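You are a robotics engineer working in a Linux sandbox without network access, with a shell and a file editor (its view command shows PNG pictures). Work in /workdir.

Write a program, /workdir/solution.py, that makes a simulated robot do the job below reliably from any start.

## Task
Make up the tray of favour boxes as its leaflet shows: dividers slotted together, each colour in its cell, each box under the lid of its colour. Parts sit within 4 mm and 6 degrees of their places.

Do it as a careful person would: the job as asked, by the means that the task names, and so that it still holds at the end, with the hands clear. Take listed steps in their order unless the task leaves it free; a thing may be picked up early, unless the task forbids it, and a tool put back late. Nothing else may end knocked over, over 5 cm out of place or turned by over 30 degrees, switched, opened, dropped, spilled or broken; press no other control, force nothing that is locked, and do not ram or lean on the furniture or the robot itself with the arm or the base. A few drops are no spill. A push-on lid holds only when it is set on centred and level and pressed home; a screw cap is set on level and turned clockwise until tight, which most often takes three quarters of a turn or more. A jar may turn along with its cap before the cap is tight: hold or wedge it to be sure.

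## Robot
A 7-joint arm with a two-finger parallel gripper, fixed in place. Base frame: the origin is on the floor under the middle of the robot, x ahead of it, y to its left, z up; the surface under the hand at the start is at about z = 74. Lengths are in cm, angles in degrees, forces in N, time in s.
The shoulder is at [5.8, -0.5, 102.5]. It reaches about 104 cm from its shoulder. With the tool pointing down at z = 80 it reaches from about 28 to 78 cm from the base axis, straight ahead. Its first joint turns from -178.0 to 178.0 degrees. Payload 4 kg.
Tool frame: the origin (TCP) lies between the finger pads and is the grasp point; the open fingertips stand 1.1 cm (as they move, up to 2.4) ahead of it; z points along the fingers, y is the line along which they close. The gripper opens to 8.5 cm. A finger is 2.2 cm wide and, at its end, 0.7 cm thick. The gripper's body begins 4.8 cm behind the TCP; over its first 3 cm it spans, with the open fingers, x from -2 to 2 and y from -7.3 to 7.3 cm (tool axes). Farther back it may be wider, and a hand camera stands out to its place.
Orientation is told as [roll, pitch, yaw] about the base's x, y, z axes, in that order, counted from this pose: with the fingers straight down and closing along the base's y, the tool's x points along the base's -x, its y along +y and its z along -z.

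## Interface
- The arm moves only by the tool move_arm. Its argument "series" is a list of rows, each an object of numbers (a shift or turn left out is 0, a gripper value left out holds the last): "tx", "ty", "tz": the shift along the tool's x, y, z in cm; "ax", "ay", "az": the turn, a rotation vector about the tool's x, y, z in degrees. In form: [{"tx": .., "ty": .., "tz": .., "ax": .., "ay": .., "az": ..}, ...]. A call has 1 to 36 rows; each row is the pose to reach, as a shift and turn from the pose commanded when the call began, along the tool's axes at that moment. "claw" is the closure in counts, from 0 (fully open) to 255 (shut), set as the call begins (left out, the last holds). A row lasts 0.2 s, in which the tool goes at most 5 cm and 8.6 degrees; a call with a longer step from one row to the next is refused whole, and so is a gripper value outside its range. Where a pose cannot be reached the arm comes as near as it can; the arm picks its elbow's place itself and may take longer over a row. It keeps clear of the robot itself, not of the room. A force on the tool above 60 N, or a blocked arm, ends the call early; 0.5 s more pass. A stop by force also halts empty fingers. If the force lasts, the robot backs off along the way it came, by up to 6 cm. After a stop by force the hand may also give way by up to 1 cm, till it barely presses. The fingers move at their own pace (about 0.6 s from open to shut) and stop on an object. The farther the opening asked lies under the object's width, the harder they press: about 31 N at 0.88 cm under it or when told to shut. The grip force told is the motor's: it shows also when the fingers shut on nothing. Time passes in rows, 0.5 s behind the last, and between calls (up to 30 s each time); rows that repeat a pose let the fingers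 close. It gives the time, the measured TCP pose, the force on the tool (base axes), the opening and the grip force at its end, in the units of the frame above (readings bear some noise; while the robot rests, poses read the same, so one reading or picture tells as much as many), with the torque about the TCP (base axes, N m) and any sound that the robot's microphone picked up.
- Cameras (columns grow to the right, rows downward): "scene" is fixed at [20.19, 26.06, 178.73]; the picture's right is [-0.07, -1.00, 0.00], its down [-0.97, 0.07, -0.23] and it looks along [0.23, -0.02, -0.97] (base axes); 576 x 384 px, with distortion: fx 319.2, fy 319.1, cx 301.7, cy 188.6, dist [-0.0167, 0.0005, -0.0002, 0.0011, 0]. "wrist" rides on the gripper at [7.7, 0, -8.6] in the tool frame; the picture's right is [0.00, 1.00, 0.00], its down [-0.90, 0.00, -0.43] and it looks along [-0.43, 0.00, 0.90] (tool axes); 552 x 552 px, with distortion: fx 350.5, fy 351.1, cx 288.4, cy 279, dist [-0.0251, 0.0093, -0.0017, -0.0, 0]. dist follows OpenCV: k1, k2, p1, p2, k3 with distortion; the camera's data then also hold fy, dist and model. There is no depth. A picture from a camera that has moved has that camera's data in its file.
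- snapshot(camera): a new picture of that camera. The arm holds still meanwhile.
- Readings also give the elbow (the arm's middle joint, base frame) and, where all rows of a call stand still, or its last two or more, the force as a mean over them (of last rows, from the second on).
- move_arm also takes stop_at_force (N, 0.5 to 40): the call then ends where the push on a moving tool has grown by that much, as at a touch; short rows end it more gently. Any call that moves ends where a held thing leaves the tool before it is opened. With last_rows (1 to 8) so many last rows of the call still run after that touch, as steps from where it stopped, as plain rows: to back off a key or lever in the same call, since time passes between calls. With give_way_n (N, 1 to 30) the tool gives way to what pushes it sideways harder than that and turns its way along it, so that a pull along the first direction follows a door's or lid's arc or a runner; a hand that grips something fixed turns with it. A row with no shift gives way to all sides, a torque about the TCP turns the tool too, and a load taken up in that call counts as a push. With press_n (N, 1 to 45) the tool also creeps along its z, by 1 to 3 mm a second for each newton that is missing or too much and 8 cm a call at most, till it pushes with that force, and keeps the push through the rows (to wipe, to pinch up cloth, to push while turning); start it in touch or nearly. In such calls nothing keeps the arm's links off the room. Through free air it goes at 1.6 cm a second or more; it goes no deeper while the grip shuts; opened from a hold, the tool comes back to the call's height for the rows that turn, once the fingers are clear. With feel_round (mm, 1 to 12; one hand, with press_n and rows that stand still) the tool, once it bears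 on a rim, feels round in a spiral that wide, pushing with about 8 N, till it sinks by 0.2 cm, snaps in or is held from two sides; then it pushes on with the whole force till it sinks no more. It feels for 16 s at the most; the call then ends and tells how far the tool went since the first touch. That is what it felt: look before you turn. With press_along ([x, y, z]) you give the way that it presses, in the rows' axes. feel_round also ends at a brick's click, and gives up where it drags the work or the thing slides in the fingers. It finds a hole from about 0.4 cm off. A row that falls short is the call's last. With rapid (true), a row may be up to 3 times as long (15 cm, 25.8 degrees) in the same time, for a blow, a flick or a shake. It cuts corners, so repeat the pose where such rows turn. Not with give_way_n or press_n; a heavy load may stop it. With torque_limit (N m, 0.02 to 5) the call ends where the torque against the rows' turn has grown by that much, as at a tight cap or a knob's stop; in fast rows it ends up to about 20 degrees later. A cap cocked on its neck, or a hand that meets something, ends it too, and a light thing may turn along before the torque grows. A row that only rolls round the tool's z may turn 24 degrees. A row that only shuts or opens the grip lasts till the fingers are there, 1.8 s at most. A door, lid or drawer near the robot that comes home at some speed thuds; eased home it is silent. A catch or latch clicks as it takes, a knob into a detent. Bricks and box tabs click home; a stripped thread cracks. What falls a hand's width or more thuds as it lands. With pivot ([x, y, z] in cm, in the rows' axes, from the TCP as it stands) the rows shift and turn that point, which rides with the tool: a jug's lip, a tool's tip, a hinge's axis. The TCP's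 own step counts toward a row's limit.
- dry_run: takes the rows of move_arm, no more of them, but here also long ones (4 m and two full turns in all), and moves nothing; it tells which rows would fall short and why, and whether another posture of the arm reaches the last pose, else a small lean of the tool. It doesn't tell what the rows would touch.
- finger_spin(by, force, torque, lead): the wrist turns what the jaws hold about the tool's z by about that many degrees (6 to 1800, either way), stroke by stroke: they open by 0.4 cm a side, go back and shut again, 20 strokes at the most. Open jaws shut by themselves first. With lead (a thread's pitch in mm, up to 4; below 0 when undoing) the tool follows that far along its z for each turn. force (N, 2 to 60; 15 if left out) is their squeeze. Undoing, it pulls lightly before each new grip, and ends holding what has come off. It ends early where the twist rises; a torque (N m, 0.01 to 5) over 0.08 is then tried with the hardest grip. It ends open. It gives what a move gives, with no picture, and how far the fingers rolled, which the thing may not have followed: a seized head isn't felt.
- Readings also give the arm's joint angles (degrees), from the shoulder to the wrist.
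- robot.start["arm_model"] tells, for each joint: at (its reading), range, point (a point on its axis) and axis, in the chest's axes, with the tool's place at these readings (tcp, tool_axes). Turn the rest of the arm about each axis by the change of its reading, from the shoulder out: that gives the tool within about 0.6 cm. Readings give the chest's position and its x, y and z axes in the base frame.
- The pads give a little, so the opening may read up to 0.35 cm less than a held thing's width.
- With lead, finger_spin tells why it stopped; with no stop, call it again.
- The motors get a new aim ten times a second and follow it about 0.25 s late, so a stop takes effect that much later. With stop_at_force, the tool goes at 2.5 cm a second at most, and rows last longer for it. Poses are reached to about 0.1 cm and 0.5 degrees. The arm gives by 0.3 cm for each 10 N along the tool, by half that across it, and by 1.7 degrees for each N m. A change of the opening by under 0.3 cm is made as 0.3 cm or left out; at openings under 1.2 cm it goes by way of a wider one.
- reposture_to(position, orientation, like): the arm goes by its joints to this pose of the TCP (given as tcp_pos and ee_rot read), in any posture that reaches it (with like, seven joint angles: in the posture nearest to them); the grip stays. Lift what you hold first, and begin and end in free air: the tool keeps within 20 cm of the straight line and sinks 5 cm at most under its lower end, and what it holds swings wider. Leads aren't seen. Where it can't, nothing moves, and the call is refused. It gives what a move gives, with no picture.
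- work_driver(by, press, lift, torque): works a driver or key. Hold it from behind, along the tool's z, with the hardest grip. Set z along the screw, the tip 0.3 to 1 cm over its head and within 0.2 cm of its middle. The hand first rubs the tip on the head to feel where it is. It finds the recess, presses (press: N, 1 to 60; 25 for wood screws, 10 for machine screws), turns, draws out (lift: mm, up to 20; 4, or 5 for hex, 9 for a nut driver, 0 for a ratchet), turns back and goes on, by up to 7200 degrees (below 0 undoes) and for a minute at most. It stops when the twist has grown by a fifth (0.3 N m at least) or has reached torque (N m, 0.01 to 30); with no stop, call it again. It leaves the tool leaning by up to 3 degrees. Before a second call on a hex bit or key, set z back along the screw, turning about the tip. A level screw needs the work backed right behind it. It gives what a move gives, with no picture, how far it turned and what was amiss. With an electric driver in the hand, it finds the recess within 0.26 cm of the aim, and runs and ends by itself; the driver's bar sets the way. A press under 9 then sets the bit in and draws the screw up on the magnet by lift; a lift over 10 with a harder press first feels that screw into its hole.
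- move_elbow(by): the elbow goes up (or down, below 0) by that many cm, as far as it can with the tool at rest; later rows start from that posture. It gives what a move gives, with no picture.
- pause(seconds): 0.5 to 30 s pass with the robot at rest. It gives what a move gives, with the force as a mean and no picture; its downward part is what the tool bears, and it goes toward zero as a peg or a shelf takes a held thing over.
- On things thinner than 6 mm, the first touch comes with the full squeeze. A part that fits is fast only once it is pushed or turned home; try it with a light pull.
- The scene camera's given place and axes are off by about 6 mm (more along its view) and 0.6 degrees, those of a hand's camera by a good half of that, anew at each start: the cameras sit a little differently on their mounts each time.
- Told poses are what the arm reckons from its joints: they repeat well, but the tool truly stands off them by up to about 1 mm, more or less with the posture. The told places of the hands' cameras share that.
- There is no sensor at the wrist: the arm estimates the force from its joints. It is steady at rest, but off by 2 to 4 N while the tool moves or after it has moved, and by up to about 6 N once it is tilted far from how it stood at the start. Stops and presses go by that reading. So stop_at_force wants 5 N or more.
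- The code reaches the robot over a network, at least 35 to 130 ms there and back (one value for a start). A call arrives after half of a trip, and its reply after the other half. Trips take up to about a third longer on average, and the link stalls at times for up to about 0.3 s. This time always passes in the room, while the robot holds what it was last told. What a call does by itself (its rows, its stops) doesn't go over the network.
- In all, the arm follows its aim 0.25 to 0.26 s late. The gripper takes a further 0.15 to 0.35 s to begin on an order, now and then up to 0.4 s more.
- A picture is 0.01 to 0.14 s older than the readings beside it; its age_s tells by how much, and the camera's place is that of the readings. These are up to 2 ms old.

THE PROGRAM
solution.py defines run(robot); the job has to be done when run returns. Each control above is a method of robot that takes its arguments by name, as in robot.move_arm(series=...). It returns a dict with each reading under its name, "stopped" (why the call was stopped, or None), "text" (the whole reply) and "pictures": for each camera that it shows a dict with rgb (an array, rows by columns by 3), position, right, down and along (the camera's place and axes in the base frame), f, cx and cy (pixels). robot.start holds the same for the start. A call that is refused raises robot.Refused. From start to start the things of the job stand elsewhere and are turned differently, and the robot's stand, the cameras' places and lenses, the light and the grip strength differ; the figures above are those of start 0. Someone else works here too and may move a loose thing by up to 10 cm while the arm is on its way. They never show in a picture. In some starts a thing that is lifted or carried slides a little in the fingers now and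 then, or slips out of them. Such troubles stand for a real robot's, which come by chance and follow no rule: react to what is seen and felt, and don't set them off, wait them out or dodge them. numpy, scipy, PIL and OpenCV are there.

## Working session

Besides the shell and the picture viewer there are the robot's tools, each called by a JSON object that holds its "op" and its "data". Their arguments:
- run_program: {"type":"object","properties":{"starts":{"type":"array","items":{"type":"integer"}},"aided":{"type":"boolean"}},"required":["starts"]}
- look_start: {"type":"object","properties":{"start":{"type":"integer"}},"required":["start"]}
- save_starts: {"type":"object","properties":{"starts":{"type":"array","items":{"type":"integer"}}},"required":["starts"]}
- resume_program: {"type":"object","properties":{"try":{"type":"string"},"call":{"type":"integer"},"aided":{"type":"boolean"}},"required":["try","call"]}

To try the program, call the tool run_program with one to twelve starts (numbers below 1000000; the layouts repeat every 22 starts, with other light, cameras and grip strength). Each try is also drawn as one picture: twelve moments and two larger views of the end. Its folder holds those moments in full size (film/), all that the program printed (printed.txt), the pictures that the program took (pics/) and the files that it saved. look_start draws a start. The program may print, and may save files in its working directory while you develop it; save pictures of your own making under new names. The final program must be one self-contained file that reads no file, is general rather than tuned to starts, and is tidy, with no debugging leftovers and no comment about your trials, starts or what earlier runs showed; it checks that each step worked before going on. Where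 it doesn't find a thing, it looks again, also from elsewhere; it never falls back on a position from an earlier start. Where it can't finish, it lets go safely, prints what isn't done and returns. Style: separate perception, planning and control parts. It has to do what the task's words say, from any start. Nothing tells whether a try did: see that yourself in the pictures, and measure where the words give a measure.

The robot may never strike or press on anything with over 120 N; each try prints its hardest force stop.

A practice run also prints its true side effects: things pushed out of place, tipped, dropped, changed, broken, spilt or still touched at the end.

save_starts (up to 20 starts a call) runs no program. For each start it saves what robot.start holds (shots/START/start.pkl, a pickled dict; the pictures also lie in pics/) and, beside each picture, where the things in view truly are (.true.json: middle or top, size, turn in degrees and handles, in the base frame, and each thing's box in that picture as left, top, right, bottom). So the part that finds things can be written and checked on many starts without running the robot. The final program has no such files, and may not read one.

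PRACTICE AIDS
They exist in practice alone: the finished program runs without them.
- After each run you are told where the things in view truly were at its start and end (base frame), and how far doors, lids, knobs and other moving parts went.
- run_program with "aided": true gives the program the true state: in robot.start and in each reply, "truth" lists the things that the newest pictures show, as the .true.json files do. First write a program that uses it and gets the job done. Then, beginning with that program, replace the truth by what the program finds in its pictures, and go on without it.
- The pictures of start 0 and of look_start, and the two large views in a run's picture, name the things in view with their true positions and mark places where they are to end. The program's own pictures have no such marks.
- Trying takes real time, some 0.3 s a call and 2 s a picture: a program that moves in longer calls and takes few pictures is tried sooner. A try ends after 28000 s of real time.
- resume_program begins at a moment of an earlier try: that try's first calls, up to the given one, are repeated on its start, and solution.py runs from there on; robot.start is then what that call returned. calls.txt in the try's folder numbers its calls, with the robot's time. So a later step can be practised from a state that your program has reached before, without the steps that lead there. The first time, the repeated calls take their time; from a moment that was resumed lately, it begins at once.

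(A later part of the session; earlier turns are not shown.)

```bash
cd /workdir && cat src/g_job.py
```

```text
# ======================================================================================
# The job
# ======================================================================================

PATIENCE = 14    # setbacks, and picks, that are put up with for each part


class Unfinished(Exception):
    """The job cannot be taken any further."""


class Job:
    def __init__(self, robot):
        self.arm = Arm(robot)
        self.table = Table()
        self.steps = {}
        self.carried = None    # the name of the part in the fingers
        self.grasp = self.held = None    # that part in the tool's frame: as it was taken, and as last seen
        self.setbacks = collections.Counter()
        self.picks = collections.Counter()
        self.random = np.random.default_rng(0)

    # ---- Getting about and looking ----

    def room(self, *but):
        table = self.table
        return Room(table.bodies(*but), table.leaflet, table.ground, uncertain=not self.steps or bool(table.lost))

    def whim(self, name):
        """Noise for the planner's ratings, so that a way that has failed is not simply repeated."""
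        return lambda: self.random.normal(0, 0.1 * min(self.setbacks[name], 5))

    def travel(self, goal, opening=None):
        """Rises clear of the parts, then goes to the goal (or to above it, if that is low)."""
        arm, room = self.arm, self.room()
        start = room.aloft(arm.aim, arm.opening, self.held)
        if start.t[2] > arm.aim.t[2] + 0.3:
            arm.move(start if reachable(start, 1) else drawn_in(start, 66), 1.5)
        width = opening or arm.opening
        path = room.route(arm.aim, room.aloft(goal, width, self.held), arm.wrist_turn, width, self.held)
        arm.follow(path, **({"claw": claw_for(opening)} if opening else {}))

    def look_from(self, pose, opening=None):
        self.travel(pose, opening)
        return View(*self.arm.picture(), self.table.mount)

    def tour(self, poses):
        """Pictures from as many of the poses as the arm gets to."""
        views = []
        for pose in poses:
            with contextlib.suppress(Setback):
                views.append(self.look_from(pose, FULL_OPENING))
        return views

    def inspect(self, point, distance=28):
        return self.tour(inspection_poses(point, distance, self.room()))

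    # ---- Getting to know the table ----

    def get_ready(self):
        """Raises the open hand, and brings the arm into its usual posture if it stands in another."""
        arm = self.arm
        with contextlib.suppress(Setback):
            self.travel(Pose((*arm.aim.t[:2], TABLE_Z + 34), arm.aim.R), FULL_OPENING)
        for pose in posture_poses(arm.aim):
            if not is_usual(arm.reading["joint angles"], arm.aim):
                arm.assume_posture(pose)
        note('posture', arm.reading["joint angles"], arm.aim.t)

    def survey(self):
        """Reads the leaflet, calibrates the camera and finds everything on the table."""
        table = self.table
        views, rough = [], []

        def add_views(poses):
            for view in self.tour(poses):
                views.append(view)
                rough.extend(sweep(view, (TRAY, BOX, LID), UNCALIBRATED))
            return [sighting for sighting in rough if sighting.body.shape is TRAY]

        trays = add_views(survey_poses()) or add_views([pose.turned("z", 90) for pose in survey_poses()])
        if not trays:
            raise Unfinished("the tray was not found")
        tray = max(trays, key=lambda sighting: sighting.merit).body
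        colour_plan = self.study_leaflet(tray)
        self.travel(tool_pose(np.r_[tray.middle[:2], TABLE_Z + 34], azimuth(tray.middle) - 180))
        for height in (11, 14):
            add_views(calibration_poses(tray, height))
            table.mount, scatter = calibrate(views, rough)
            if scatter < 0.7:
                break
        table.take_in(views, ("tray", "rack") + BOXES + LIDS)
        table.ground = [body.pose.t[:2] for body in table.bodies() + [tray]]
        if "rack" in table.parts:
            table.take_in_dividers(views)
        self.steps = assembly_steps(colour_plan)
        for name in ("tray", "rack", *self.steps):
            if name not in table.parts:
                table.lost[name] = table.parts.get("rack", tray).middle if name in DIVIDERS else tray.middle
        note('survey', table.mount, scatter, len(table.parts))

    def study_leaflet(self, tray):
        """Finds the leaflet; returns the colours of the cells, back row first."""
        readings = []
        for pose in leaflet_poses(tray):
            facing = azimuth(pose.t)
            readings += [read_leaflet(view, around(facing, 88, TABLE_Z), facing - 90) for view in self.tour([pose])]
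            if readings and readings[-1][0] > 0.7:
                break
        merit, board, colour_plan = max(readings, key=lambda reading: reading[0], default=(0, None, None))
        note('leaflet', merit, colour_plan, board and board.t, board and board.yaw)
        if merit < 0.35:
            raise Unfinished("the leaflet could not be read")
        self.table.leaflet = Body(LEAFLET, board)
        return colour_plan

    def review_dividers(self, views):
        """Measures the dividers in the tray anew while they have play, since a knock may turn them."""
        table = self.table
        if "tray" not in table.lost and not self.row_is_filled():
            for name in DIVIDERS:
                if name in table.lost or self.is_within(name, LODGED):
                    table.see_seated(views, name, self.place_of(name))

    def search_at(self, name, point, enough):
        """Looks for a lost thing round one place, closer if there is a lead; returns (credit, place)."""
        table, credit = self.table, 0.0
        for distance, reach in ((28, 13), (22, 5)):
            views = self.inspect(point, distance)
            if len(views) < 2:
                break
            table.review(views, ["tray", "rack"])
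            self.review_dividers(views)
            if name in table.lost:
                credit, point = table.rediscover(views, name, point, reach, enough)
            if name not in table.lost:
                table.review(views, [other for other in self.steps if other != name and not self.in_place(other)])
                self.square_up(name)
            if name not in table.lost or credit < 0.42:
                break
        return credit, point

    def find(self, name):
        """Looks for a lost thing where it should be, then all over the table, and last at the best lead."""
        table, leads = self.table, []
        for point in search_points(table.lost[name], self.room()):
            leads.append(self.search_at(name, point, 0.6))
            if name not in table.lost:
                return
        self.search_at(name, max(leads, key=lambda lead: lead[0])[1], 0.46)
        if name in table.lost:
            raise Unfinished(f"the {name} was not found")

    def confirm(self, view, name, reach, freedom=RESTING):
        if not self.table.see([view], name, reach, freedom=freedom):
            self.table.doubt(name)
            raise Setback(f"the {name} is not where it should be")

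    def place_of(self, name):
        return place_of(name, self.steps, self.table.parts)

    def is_within(self, name, limits):
        table = self.table
        return (name in table.parts and name not in table.lost and "tray" in table.parts
                and sits_at(table.parts[name], self.place_of(name), limits))

    def row_is_filled(self):
        """Whether enough boxes are in to keep the dividers in line."""
        return sum(map(self.in_place, BOXES)) >= 3

    def in_place(self, name):
        if name not in DIVIDERS or self.row_is_filled():
            return self.is_within(name, CONFINED)
        crossed = any(self.is_within(short, LODGED) for short in DIVIDERS[1:])
        return self.is_within(name, SLOTTED if crossed else UNSUPPORTED)

    def square_up(self, name):
        """Takes the noise out of the height and tilt of a part that sits in its place."""
        if name in self.steps and self.in_place(name):
            self.table.parts[name] = levelled(self.table.parts[name], self.place_of(name).t[2])

    # ---- Handling a part ----

    def fetch(self, name, grip):
        """Takes a part into the fingers."""
        arm, table = self.arm, self.table
        planned = table.parts[name]
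        view = self.look_from((planned.pose @ grip.on_part).backed(HOVER), grip.opening)
        self.confirm(view, name, 0.6)
        if np.linalg.norm(table.parts[name].middle - planned.middle) > 0.3:
            raise Setback(f"the {name} has shifted")
        goal = table.parts[name].pose @ grip.on_part
        if np.linalg.norm(arm.aim.t - goal.backed(HOVER).t) > 0.5:
            arm.move(goal.backed(HOVER), 2.0)
        offset = arm.settle(goal.backed(READY), 0.08)
        free = arm.feel([goal.backed(-0.35 * grip.by_edges).shifted(offset)], 0.2 if grip.by_edges else 0.4)
        if goal.local(arm.pose.t)[2] < -0.3:
            table.doubt(name)
            raise Setback(f"the fingers met something beside the {name}")
        if grip.by_edges and not free:
            arm.move(arm.aim.backed(0.15))
        miss = arm.pose.local(goal.t) * (1, 0, 1)
        self.grasp = self.held = Held(grip.held.shape, grip.held.pose.shifted(miss), grip.held.width)
        self.carried = name
        self.picks[name] += 1
        del table.parts[name]
        arm.grip(grip.held.width)

    def check_hold(self, view):
        """Measures the held part anew; returns it as a body in the base frame."""
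        tool = view.hand.pose
        sighting = see_in_hand(view, self.grasp.carried(tool))
        note('in hand', sighting, self.grasp.carried(tool))
        if sighting.support < 0.55:
            raise Setback(f"the {self.carried} does not sit in the fingers as it should")
        self.held = Held(self.held.shape, tool.inverse() @ sighting.body.pose, self.held.width)
        return sighting.body

    def let_go(self, pose):
        """Opens the jaws on a part that is to stay at this pose, and draws back; a divider first comes to rest."""
        arm, held = self.arm, self.held
        self.table.enter(self.carried, Body(held.shape, pose))
        self.carried = self.grasp = self.held = None
        if held.width == DIVIDER_THICKNESS:
            arm.open(0.8, 5)
        arm.open(held.width + (1.6 if held.width == DIVIDER_THICKNESS else 0.9))
        arm.move(arm.aim.backed(READY), 1.0)

    def record_drop(self):
        """Notes where to look for a dropped part, and doubts a lone long divider that it may have knocked over."""
        table, middle = self.table, self.held.carried(self.arm.pose).middle
        if self.left_to_do()[:2] == list(DIVIDERS[1:]) and table.parts[DIVIDERS[0]].distance(middle[None]) < 10:
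            table.doubt(DIVIDERS[0])
        table.lost[self.carried] = middle
        self.carried = self.grasp = self.held = None

    def put_down(self):
        """Sets the held part down on a free place, as nearly upright as this grip allows."""
        arm, table, name = self.arm, self.table, self.carried
        rest = choose_rest(self.held, self.room(), arm.aim.t, self.whim(name))
        if rest is None:
            raise Setback(f"there is no room to put the {name} down")
        view = self.look_from(self.held.tool_for(rest.pose))
        with contextlib.suppress(Setback):
            self.check_hold(view)
        goal = self.held.tool_for(rest.pose)
        arm.settle(goal.raised(1.5), 0.08)
        arm.feel([goal.raised(-0.6)])
        early = arm.pose.t[2] - goal.t[2] > 0.8
        self.let_go(rest.pose)
        if early:
            table.doubt(name)

    def plan_entry(self):
        name = self.carried
        place = self.place_of(name)
        entry = choose_entry(self.held, place, self.room(), self.whim(name))
        if entry is None:
            raise Setback(f"the {name} cannot be brought to its place with this grip")
        return entry, place

    def seen_in_place(self, view, name, load):
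        """Whether the picture shows the tray, or a part that has been set into it, where it should be."""
        if name == "tray":
            return self.table.see([view], name, 0.5, load)
        return self.table.see([view], name, 0.25, load) and self.in_place(name)

    def sight_place(self):
        """Looks at the held part and at its place, following the tray if it has been pushed aside.

        Returns the way in.
        """
        table, name = self.table, self.carried
        for attempt in range(2):
            if attempt:
                view = self.look_from(self.arm.aim.raised(14))
                table.see_loaded_tray([view], [self.held.carried(view.hand.pose)], radius=20)
            entry, place = self.plan_entry()
            view = self.look_from(outlook(self.held.tool_for(entry.seated(place)), self.held.shape, self.room()))
            load = [self.check_hold(view)]
            if name in LIDS:
                table.see_loaded_tray([view], load)
            missing = next((other for other in references(name) if not self.seen_in_place(view, other, load)), None)
            if not missing:
                return entry
        table.doubt(missing)
        raise Setback(f"the {missing} is not where it should be")

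    def deliver(self):
        """Sets the held part into its place, and checks that it sits there."""
        arm, name = self.arm, self.carried
        entry = self.sight_place()
        place = self.place_of(name)
        path = entry.tool_path(self.held, place)
        self.travel(path[0])
        offset = arm.settle(path[0], 0.05)
        self.check_hold(View(*arm.picture(), self.table.mount))
        if np.linalg.norm(entry.tool_path(self.held, place)[0].t - path[0].t) > 0.25:
            raise Setback(f"the {name} has slid in the fingers")
        goal = self.held.tool_for(entry.seated(place))
        if not arm.feel([pose.shifted(offset * (0.5, 0.5, 0)) for pose in path[1:]]):
            self.table.doubt("tray")
            raise Setback(f"the {name} caught at the mouth of its place")
        arm.feel([Pose((*arm.aim.t[:2], goal.t[2] + entry.fall), arm.aim.R)])
        note('placed', name, entry.corner, entry.fall, arm.pose.t - goal.t, arm.reading['wrist_force'])
        if arm.pose.t[2] - goal.t[2] > max(entry.fall + 0.25, entry.depth - 0.95):
            self.table.doubt("tray")
            raise Setback(f"the {name} caught on its way in")
        self.let_go(entry.seated(place))
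        view = self.look_from(goal.raised(4) @ Pose((0, 4 * (name in DIVIDERS), 0)))
        self.table.see_loaded_tray([view])
        self.confirm(view, name, 0.3, RESTING if name in DIVIDERS else UNSETTLED)
        if not self.in_place(name):
            self.table.doubt(name)
            raise Setback(f"the {name} does not sit in its place")
        self.square_up(name)

    def press_home(self, name, grip):
        """Puts right a divider that stands askew or high in the tray; a short one that resists is taken out."""
        arm, place = self.arm, self.place_of(name)
        moves = ways_home(self.table.parts[name], place)
        self.fetch(name, grip)
        stations = [move @ arm.aim for move in moves]
        arm.feel(stations, 0.1, 2 * TOUCH)
        if name == DIVIDERS[0] or arm.pose.t[2] - stations[-1].t[2] < 0.4:
            self.let_go(place)
            self.table.doubt(name)

    def drag_free(self, name):
        """Rests the shut fingers on a part that they cannot get round, and draws it a little way."""
        arm, table = self.arm, self.table
        drag = choose_drag(table.parts[name], self.room(name), self.whim(name))
        if drag is None:
            raise Unfinished(f"the {name} is out of reach")
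        pose, shift = drag
        self.confirm(self.look_from(pose.backed(HOVER), FULL_OPENING), name, 0.6)
        arm.open(0.0)
        arm.settle(pose.raised(1.5), 0.1)
        table.doubt(name)
        arm.feel([pose.raised(-1.2)])
        if np.linalg.norm((table.parts[name].middle - self.place_of(name).t)[:2]) > 0.5:
            arm.feel([arm.aim.raised(-0.05).shifted(shift)], force=2 * TOUCH)
        raise Setback(f"the {name} had to be worked free")

    def install(self, name):
        """Takes a part, and sets it into its place if the grip is good for that."""
        grip = choose_grip(self.table.parts[name], self.room(name), self.whim(name))
        note('=====', name, grip and (grip.picks, tool_angles(self.table.parts[name].pose @ grip.on_part), grip.opening))
        if grip is None:
            self.drag_free(name)
        elif name in DIVIDERS and self.is_within(name, LODGED):
            self.press_home(name, grip)
        else:
            self.fetch(name, grip)
            if grip.picks == 0:
                self.deliver()

    # ---- The whole job ----

    def left_to_do(self):
        return [name for name in self.steps if not self.in_place(name)]

    def audit(self):
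        """Looks at the finished tray from all sides; lids that are not seen to sit are put in doubt."""
        table = self.table
        views = self.inspect(table.parts["tray"].middle, 24)
        table.review(views, ["tray"])
        for name in LIDS:
            if not (table.see(views, name, 0.3, freedom=UNSETTLED) and self.in_place(name)):
                table.doubt(name)
            self.square_up(name)

    def act(self):
        """Does the next thing that the state of the table calls for; returns False when all is done."""
        table = self.table
        if self.carried:
            self.put_down()
        elif table.lost:
            self.find(next(iter(table.lost)))
        elif self.left_to_do():
            self.install(self.left_to_do()[0])
        else:
            self.audit()
            return bool(table.lost)
        return True

    def work(self):
        self.get_ready()
        self.survey()
        for _ in range(PATIENCE * len(self.steps)):
            name = self.carried or (self.left_to_do() or ["tray"])[0]
            if max(self.setbacks[name], self.picks[name]) > PATIENCE:
                raise Unfinished(f"the {name} does not go into its place")
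            try:
                if not self.act():
                    return
            except Setback as setback:
                note('SETBACK', name, setback)
                self.setbacks[name] += 1
                if isinstance(setback, Dropped):
                    self.record_drop()
        raise Unfinished("too many steps had to be repeated")

    def lower_here(self):
        """Lowers the held part onto whatever lies beneath it, and lets go."""
        arm = self.arm
        arm.feel([arm.aim.raised(TABLE_Z - lowest_point(arm.aim, arm.opening, self.held))], 0.4)
        self.let_go(self.held.carried(arm.pose).pose)

    def stand_down(self):
        """Puts down what is in the fingers, and takes the open hand up and away."""
        arm = self.arm
        for way in (self.put_down, self.put_down, self.lower_here):
            with contextlib.suppress(Setback):
                if arm.load_width:
                    way()
        self.held = None
        with contextlib.suppress(Setback):
            self.travel(drawn_in(Pose((*arm.aim.t[:2], TABLE_Z + 24), arm.aim.R), 55), FULL_OPENING)


def run(robot):
    job = Job(robot)
    try:
        job.work()
        print("The tray is made up.")
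    except Exception as trouble:
        undone = ", ".join(job.left_to_do()) if job.steps else "all parts"
        print(f"Stopped: {trouble}. Not in place: {undone}.")
    job.stand_down()
```

```bash
cd /workdir && cat src/d_world.py
```

```text
# ======================================================================================
# Perception: calibrating the hand's camera, and the map of the table
# ======================================================================================

UNCALIBRATED = (3.0, 3.0, 1.0, 1.0, 1.0, 20.0)
UNSETTLED = (1.0, 1.0, 0.5, 3.0, 3.0, 5.0)    # how free the pose of a part is that has just been let go


def footprint(view):
    """Where the middle of the picture falls on the table."""
    ray = view.camera.R[:, 2]
    return view.camera.t + ray * (TABLE_Z - view.camera.t[2]) / ray[2]


def sweep(view, shapes, freedom=RESTING):
    """Sightings of the given shapes anywhere on the table in this picture."""
    return find_standing(view, shapes, footprint(view), 0.85 * (view.camera.t[2] - TABLE_Z), freedom)


def adjust(tracks, mount):
    """The mount error that makes all pictures agree on where the bodies stand.

    `tracks` lists, for each body, its sightings. Returns the mount, the bodies and the scatter (px).
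    """
    firsts = [sightings[0].body for sightings in tracks]
    marks = []
    for number, sightings in enumerate(tracks):
        for sighting in sightings:
            view, body, period = sighting.view, sighting.body, symmetry(sighting.body.shape)
            trace = Trace(view, body, (), 3)
            offset, found = trace.nearest_edges(1.0)
            twist = Pose(R=turn("z", period * round((body.pose.yaw - firsts[number].pose.yaw) / period)))
            marks.append((number, view, twist.apply(body.shape.points[trace.index]), trace.normals,
                          trace.pixels + offset[:, None] * trace.normals, trace.weights * found))
    weight = np.concatenate([mark[5] for mark in marks])

    def poses(x):
        return [Pose.flat(a, b, TABLE_Z, yaw) for a, b, yaw in x[6:].reshape(-1, 3)]

    def residuals(x):
        for view in {mark[1] for mark in marks}:
            view.set_mount(x[:6])
        placed = poses(x)
        return np.concatenate([((view.project(placed[number].apply(points)) - pixels) * normals).sum(1)
                               for number, view, points, normals, pixels, _ in marks])

    x = np.r_[mount, np.ravel([(*body.pose.t[:2], body.pose.yaw) for body in firsts])]
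    base = residuals(x)
    jacobian = np.array([(residuals(x + 1e-3 * axis) - base) * 1e3 for axis in np.eye(len(x))]).T
    for scale in (30, 10, 4, 2, 1, 0.6, 0.4, 0.4):
        error = residuals(x)
        robust = weight / (1 + (error / scale) ** 2)
        x = x - np.linalg.solve(jacobian.T @ (jacobian * robust[:, None]) + 0.1 * np.eye(len(x)),
                                jacobian.T @ (robust * error))
    scatter = float(np.median(np.abs(residuals(x)[weight > 0.5])))
    return x[:6], [Body(body.shape, pose) for body, pose in zip(firsts, poses(x))], scatter


def calibrate(views, sightings):
    """(mount, scatter) from rough sightings of the same things in pictures taken from several sides."""
    tracks = []
    for sighting in sorted(sightings, key=lambda s: -s.merit):
        same = [t for t in tracks if (t[0].body.shape, t[0].colour) == (sighting.body.shape, sighting.colour)]
        if not same:
            tracks.append([sighting])
        elif np.linalg.norm(same[0][0].body.middle - sighting.body.middle) < 2.5:
            same[0].append(sighting)
    mount, scatter = np.zeros(6), np.inf
    for reach in (0.4, 0.15, 0.1, None):
        tracks = [t for t in tracks if len(t) > 1]
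        if len(tracks) < 3:
            return mount, np.inf
        mount, bodies, scatter = adjust(tracks, mount)
        for view in views:
            view.set_mount(mount)
        if reach:
            tracks = [follow_through(views, body, reach, [b for b in bodies if b is not body]) for body in bodies]
    return mount, scatter


def follow_through(views, body, reach, others):
    """The good sightings of a body in those pictures that show it."""
    others = neighbours(body, others)
    sightings = [Sighting(view, track(view, body, reach, others, (1, 1, 0.05, 0.1, 0.1, 3), 1.5), others)
                 for view in views if view.shows(body.points()[::5]).mean() > 0.6]
    return [sighting for sighting in sightings if sighting.support > 0.6 and sighting.in_view > 0.5]


def neighbours(body, bodies, distance=8.0):
    """Those of the bodies that stand near enough to hide a part of this one."""
    return [other for other in bodies if other is not body
            and np.linalg.norm(other.middle - body.middle) < distance + (other.shape.size[0] + body.shape.size[0]) / 2]


def part_name(sighting):
    shape = sighting.body.shape
    if shape in (BOX, LID):
        return f"{sighting.colour} {'box' if shape is BOX else 'lid'}"
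    return "tray" if shape is TRAY else "rack"


def corroboration(sighting, views, others):
    """How well all the pictures that show this place bear a sighting out."""
    merits = []
    for view in views:
        if view is sighting.view:
            merits.append(sighting.merit)
        elif view.shows(sighting.body.points()[::5], None, others).mean() > 0.8:
            again = Sighting(view, track(view, sighting.body, 0.25, others, turn_reach=2), others)
            merits.append(max(again.merit, 0) if again.colour == sighting.colour else 0.3 * again.support)
    return (sum(merits) + 0.2) / (len(merits) + 0.5)


def joint_support(views, body, others, caution):
    """The share of a body's edges that is found in all the pictures; less if they show little of it."""
    found, in_view = np.array([support(view, body, others) for view in views]).T
    return found @ in_view / (in_view.sum() + caution)


def levelled(body, height):
    """The body as it truly lies if it is about level on a surface of that height; otherwise unchanged."""
    axis = np.abs(body.pose.R[2]).argmax()
    upward = body.pose.R[:, axis] * np.sign(body.pose.R[2, axis])
    R = Rotation.from_rotvec(np.cross(upward, UP)).as_matrix() @ body.pose.R
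    level = Body(body.shape, lying(body.shape, R).shifted(np.r_[body.middle[:2], height]))
    close = angle_between(upward, UP) < 6 and abs(level.middle[2] - body.middle[2]) < 0.31
    return level if close else body


class Table:
    """What is known of the things on the table, kept up to date from pictures.

    `parts` holds each thing as it was last seen; `lost` tells where to look for those in doubt.
    """

    def __init__(self):
        self.mount = np.zeros(6)
        self.parts = {}
        self.lost = {}
        self.false_alarms = collections.Counter()
        self.leaflet = None
        self.ground = []

    def bodies(self, *but):
        return [body for name, body in self.parts.items() if name not in but]

    def in_tray(self):
        """The names of the tray and of all that lies in it or on it."""
        tray = self.parts["tray"]
        return [name for name, body in self.parts.items()
                if (np.abs(tray.pose.local(body.middle)[:2]) < TRAY.size[:2] / 2).all()]

    def enter(self, name, body):
        """Records where a thing is; what stands in the tray goes along with it."""
        old = self.parts.get(name)
        if name == "tray":
            back = old.pose.R[:, 1] if old else body.middle - SHOULDER
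            yaw = body.pose.yaw + 180 * (body.pose.R[:2, 1] @ back[:2] < 0)
            body = Body(TRAY, Pose.flat(*body.pose.t[:2], TABLE_Z, yaw))
            for other in self.in_tray() if old else ():
                self.parts[other] = self.parts[other].carried(body.pose @ old.pose.inverse())
        self.parts[name] = body
        self.lost.pop(name, None)

    def doubt(self, name):
        self.lost[name] = self.parts[name].middle

    def take_in(self, views, wanted):
        """Enters the wanted things that the pictures show standing on the table; returns their names."""
        screens = [self.leaflet] if self.leaflet else []
        shapes = [shape for shape in (TRAY, RACK, BOX, LID) if shape in map(shape_of, wanted)]
        sightings = []
        for sighting in sorted((s for view in views for s in sweep(view, shapes)), key=lambda s: -s.merit):
            name = part_name(sighting)
            repeated = any(name == part_name(s) and np.linalg.norm(s.body.middle - sighting.body.middle) < 0.5
                           for s in sightings)
            if not repeated and sighting.view.shows(sighting.body.middle[None], None, screens)[0]:
                sightings.append(sighting)
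        rated = sorted(((corroboration(s, views, screens), s) for s in sightings), key=lambda pair: -pair[0])
        found = {}
        for credit, sighting in rated:
            name = part_name(sighting)
            if name not in found and credit > 0.42 and not any(overlap(sighting.body, b) for b in found.values()):
                found[name] = sighting.body
        names = [name for name in found if name in wanted]
        for name in names:
            self.enter(name, found[name])
        return names

    def take_in_dividers(self, views):
        """Enters the dividers, if one of the pictures shows all three standing in the rack."""
        rack = self.parts["rack"]
        for view in sorted(views, key=lambda v: -unit(rack.middle - v.camera.t) @ v.camera.R[:, 2]):
            if view.shows(rack.points()).mean() > 0.7:
                bodies = sorted((sighting.body for sighting in find_racked(view, rack)),
                                key=lambda body: (body.shape is SHORT, np.linalg.norm(body.middle - SHOULDER)))
                if [body.shape for body in bodies] == [LONG, SHORT, SHORT]:
                    self.parts.update(zip(DIVIDERS, bodies))
                    return

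    def see(self, views, name, reach, held=(), freedom=RESTING):
        """Looks for a thing near its known place and updates that; tells whether it was seen."""
        body = self.parts[name]
        others = neighbours(body, self.bodies(name)) + list(held)
        sightings = [Sighting(view, track(view, body, reach, others, freedom), others) for view in views]
        for sighting in sightings: note(name, sighting, body)
        well_lit = body.pose.tilt < 1 and (body.shape is LID or body.pose.t[2] < TABLE_Z + 0.1)
        lenience = min(self.false_alarms[name], 3)
        good = [s for s in sightings if s.support > 0.7 - 0.07 * lenience
                and s.in_view > (0.1 if name == "tray" else 0.25 - 0.05 * lenience)
                and (s.colour in (None, paint_of(name)) or lenience or not well_lit)]
        if good:
            body = max(good, key=lambda s: s.support + 0.3 * s.in_view).body
            self.enter(name, refine([s.view for s in good], body, freedom, others) if len(good) > 1 else body)
        return bool(good)

    def see_loaded_tray(self, views, held=(), radius=0.0):
        """Looks for the tray together with what stands in it: near its known place, or within the radius."""
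        tray, names = self.parts["tray"], self.in_tray()
        load = [self.parts[name].carried(tray.pose.inverse()) for name in names if name != "tray"]
        shape = joined([Body(TRAY, Pose())] + [b for b in load if max(b.pose.tilt, abs(wrap(b.pose.yaw, 90))) < 6])
        others = neighbours(tray, self.bodies(*names)) + list(held)
        guesses = [(view, tray.pose) for view in views]
        for view, height in itertools.product(views, (TRAY_HEIGHT, TRAY_WALL + BOX_HEIGHT) if radius else ()):
            guesses += [(view, Pose.flat(x, y, TABLE_Z, tray.pose.yaw + wrap(yaw - tray.pose.yaw, 180))) for x, y, yaw
                        in rectangles(view, TRAY_LENGTH, TRAY_WIDTH, TABLE_Z + height, tray.middle, radius, 2)]
        rated = []
        for view, pose in guesses:
            body = refine(views, search(view, Body(shape, pose), {0: 0.8, 1: 0.8, 5: 3}, others), RESTING, others)
            rated.append((joint_support(views, body, others, 0.05) + 0.05 * (pose is tray.pose), body.pose))
        credit, pose = max(rated, key=lambda pair: pair[0], default=(0.0, None))
        note('loaded tray', credit, pose.t - tray.pose.t, pose.yaw - tray.pose.yaw, len(names), sorted(round(float(c), 2) for c, _ in rated) if radius else '')
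        if credit > 0.5:
            self.enter("tray", Body(TRAY, pose))
        return credit > 0.5

    def see_seated(self, views, name, place):
        """Looks for a divider that stands in its place, turned as far as the slots let it."""
        body = Body(shape_of(name), place)
        others = neighbours(body, self.bodies(name))
        fits = [refine(views, track(view, body, 0.6, others, turn_reach=SLOT_PLAY), RESTING, others) for view in views]
        credit, body = max(((joint_support(views, fit, others, 0.3), fit) for fit in fits), key=lambda pair: pair[0])
        note('seated', name, credit, body.pose.t - place.t, wrap(body.pose.yaw - place.yaw, 180))
        if credit > 0.75:
            self.enter(name, body)

    def in_sight(self, views, name):
        """Whether at least two of the pictures should show most of a thing."""
        body = self.parts[name]
        others = neighbours(body, self.bodies(name)) if name != "tray" else ()
        return sum(support(view, body, others)[1] > 0.7 for view in views) >= 2

    def review(self, views, names):
        """Brings those of the things up to date that the pictures should show."""
        names = [name for name in names if name in self.parts and self.in_sight(views, name)]
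        if "tray" in names:
            self.see_loaded_tray(views, radius=20)
        moved = [name for name in names if name != "tray" and not self.see(views, name, 0.8)]
        if moved:
            self.take_in(views, moved)

    def rediscover(self, views, name, middle, reach, enough):
        """Searches the pictures for a lost thing; returns how sure the best guess is, and its place."""
        before = self.parts.get(name)
        if name in ("tray", "rack"):
            if not (name == "tray" and before and self.see_loaded_tray(views, radius=20)):
                self.take_in(views, [name])
            credit, body = float(name not in self.lost), self.parts.get(name)
        else:
            credit, body = find_fallen(views, shape_of(name), paint_of(name), middle, reach, self.bodies(name))
            note('fallen', name, credit, body.middle, body.pose.tilt)
        unmoved = (before and np.linalg.norm(body.middle - before.middle) < 0.3
                   and abs(body.pose.tilt - before.pose.tilt) < 6)
        borne_out = body and np.linalg.norm(body.middle - middle) < 0.4
        if credit > enough - (0.25 if unmoved else 0.08 if borne_out else 0.0):
            self.false_alarms[name] = self.false_alarms[name] + 1 if unmoved else 0
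            self.enter(name, levelled(body, TABLE_Z))
        return credit, body.middle if body else middle


def see_in_hand(view, body):
    """A sighting of a held body: it may have slid along the pads, or turned between them."""
    frame = Pose(view.hand.pose.apply([0, 0, 1.7]), view.hand.pose.R)
    thin = body.shape in (LONG, SHORT)
    freedom = (0.04, 0.1, 0.02, 0.1, 0.2, 0.4) if thin else (0.5, 0.1, 0.5, 0.4, 5.0, 0.4)
    ranges = {1: 0.15} if thin else {0: 0.25, 1: 0.15}
    sighting = Sighting(view, refine([view], search(view, body, ranges, (), frame), freedom, (), frame))
    if sighting.support < 0.8 and not thin:
        slid = search(view, body, {0: 1.2, 2: 0.9, 4: 14}, (), frame)
        slid = search(view, slid, {0: 0.1, 1: 0.15, 2: 0.1}, (), frame)
        sighting = max(sighting, Sighting(view, refine([view], slid, freedom, (), frame)), key=lambda s: s.support)
    return sighting
```

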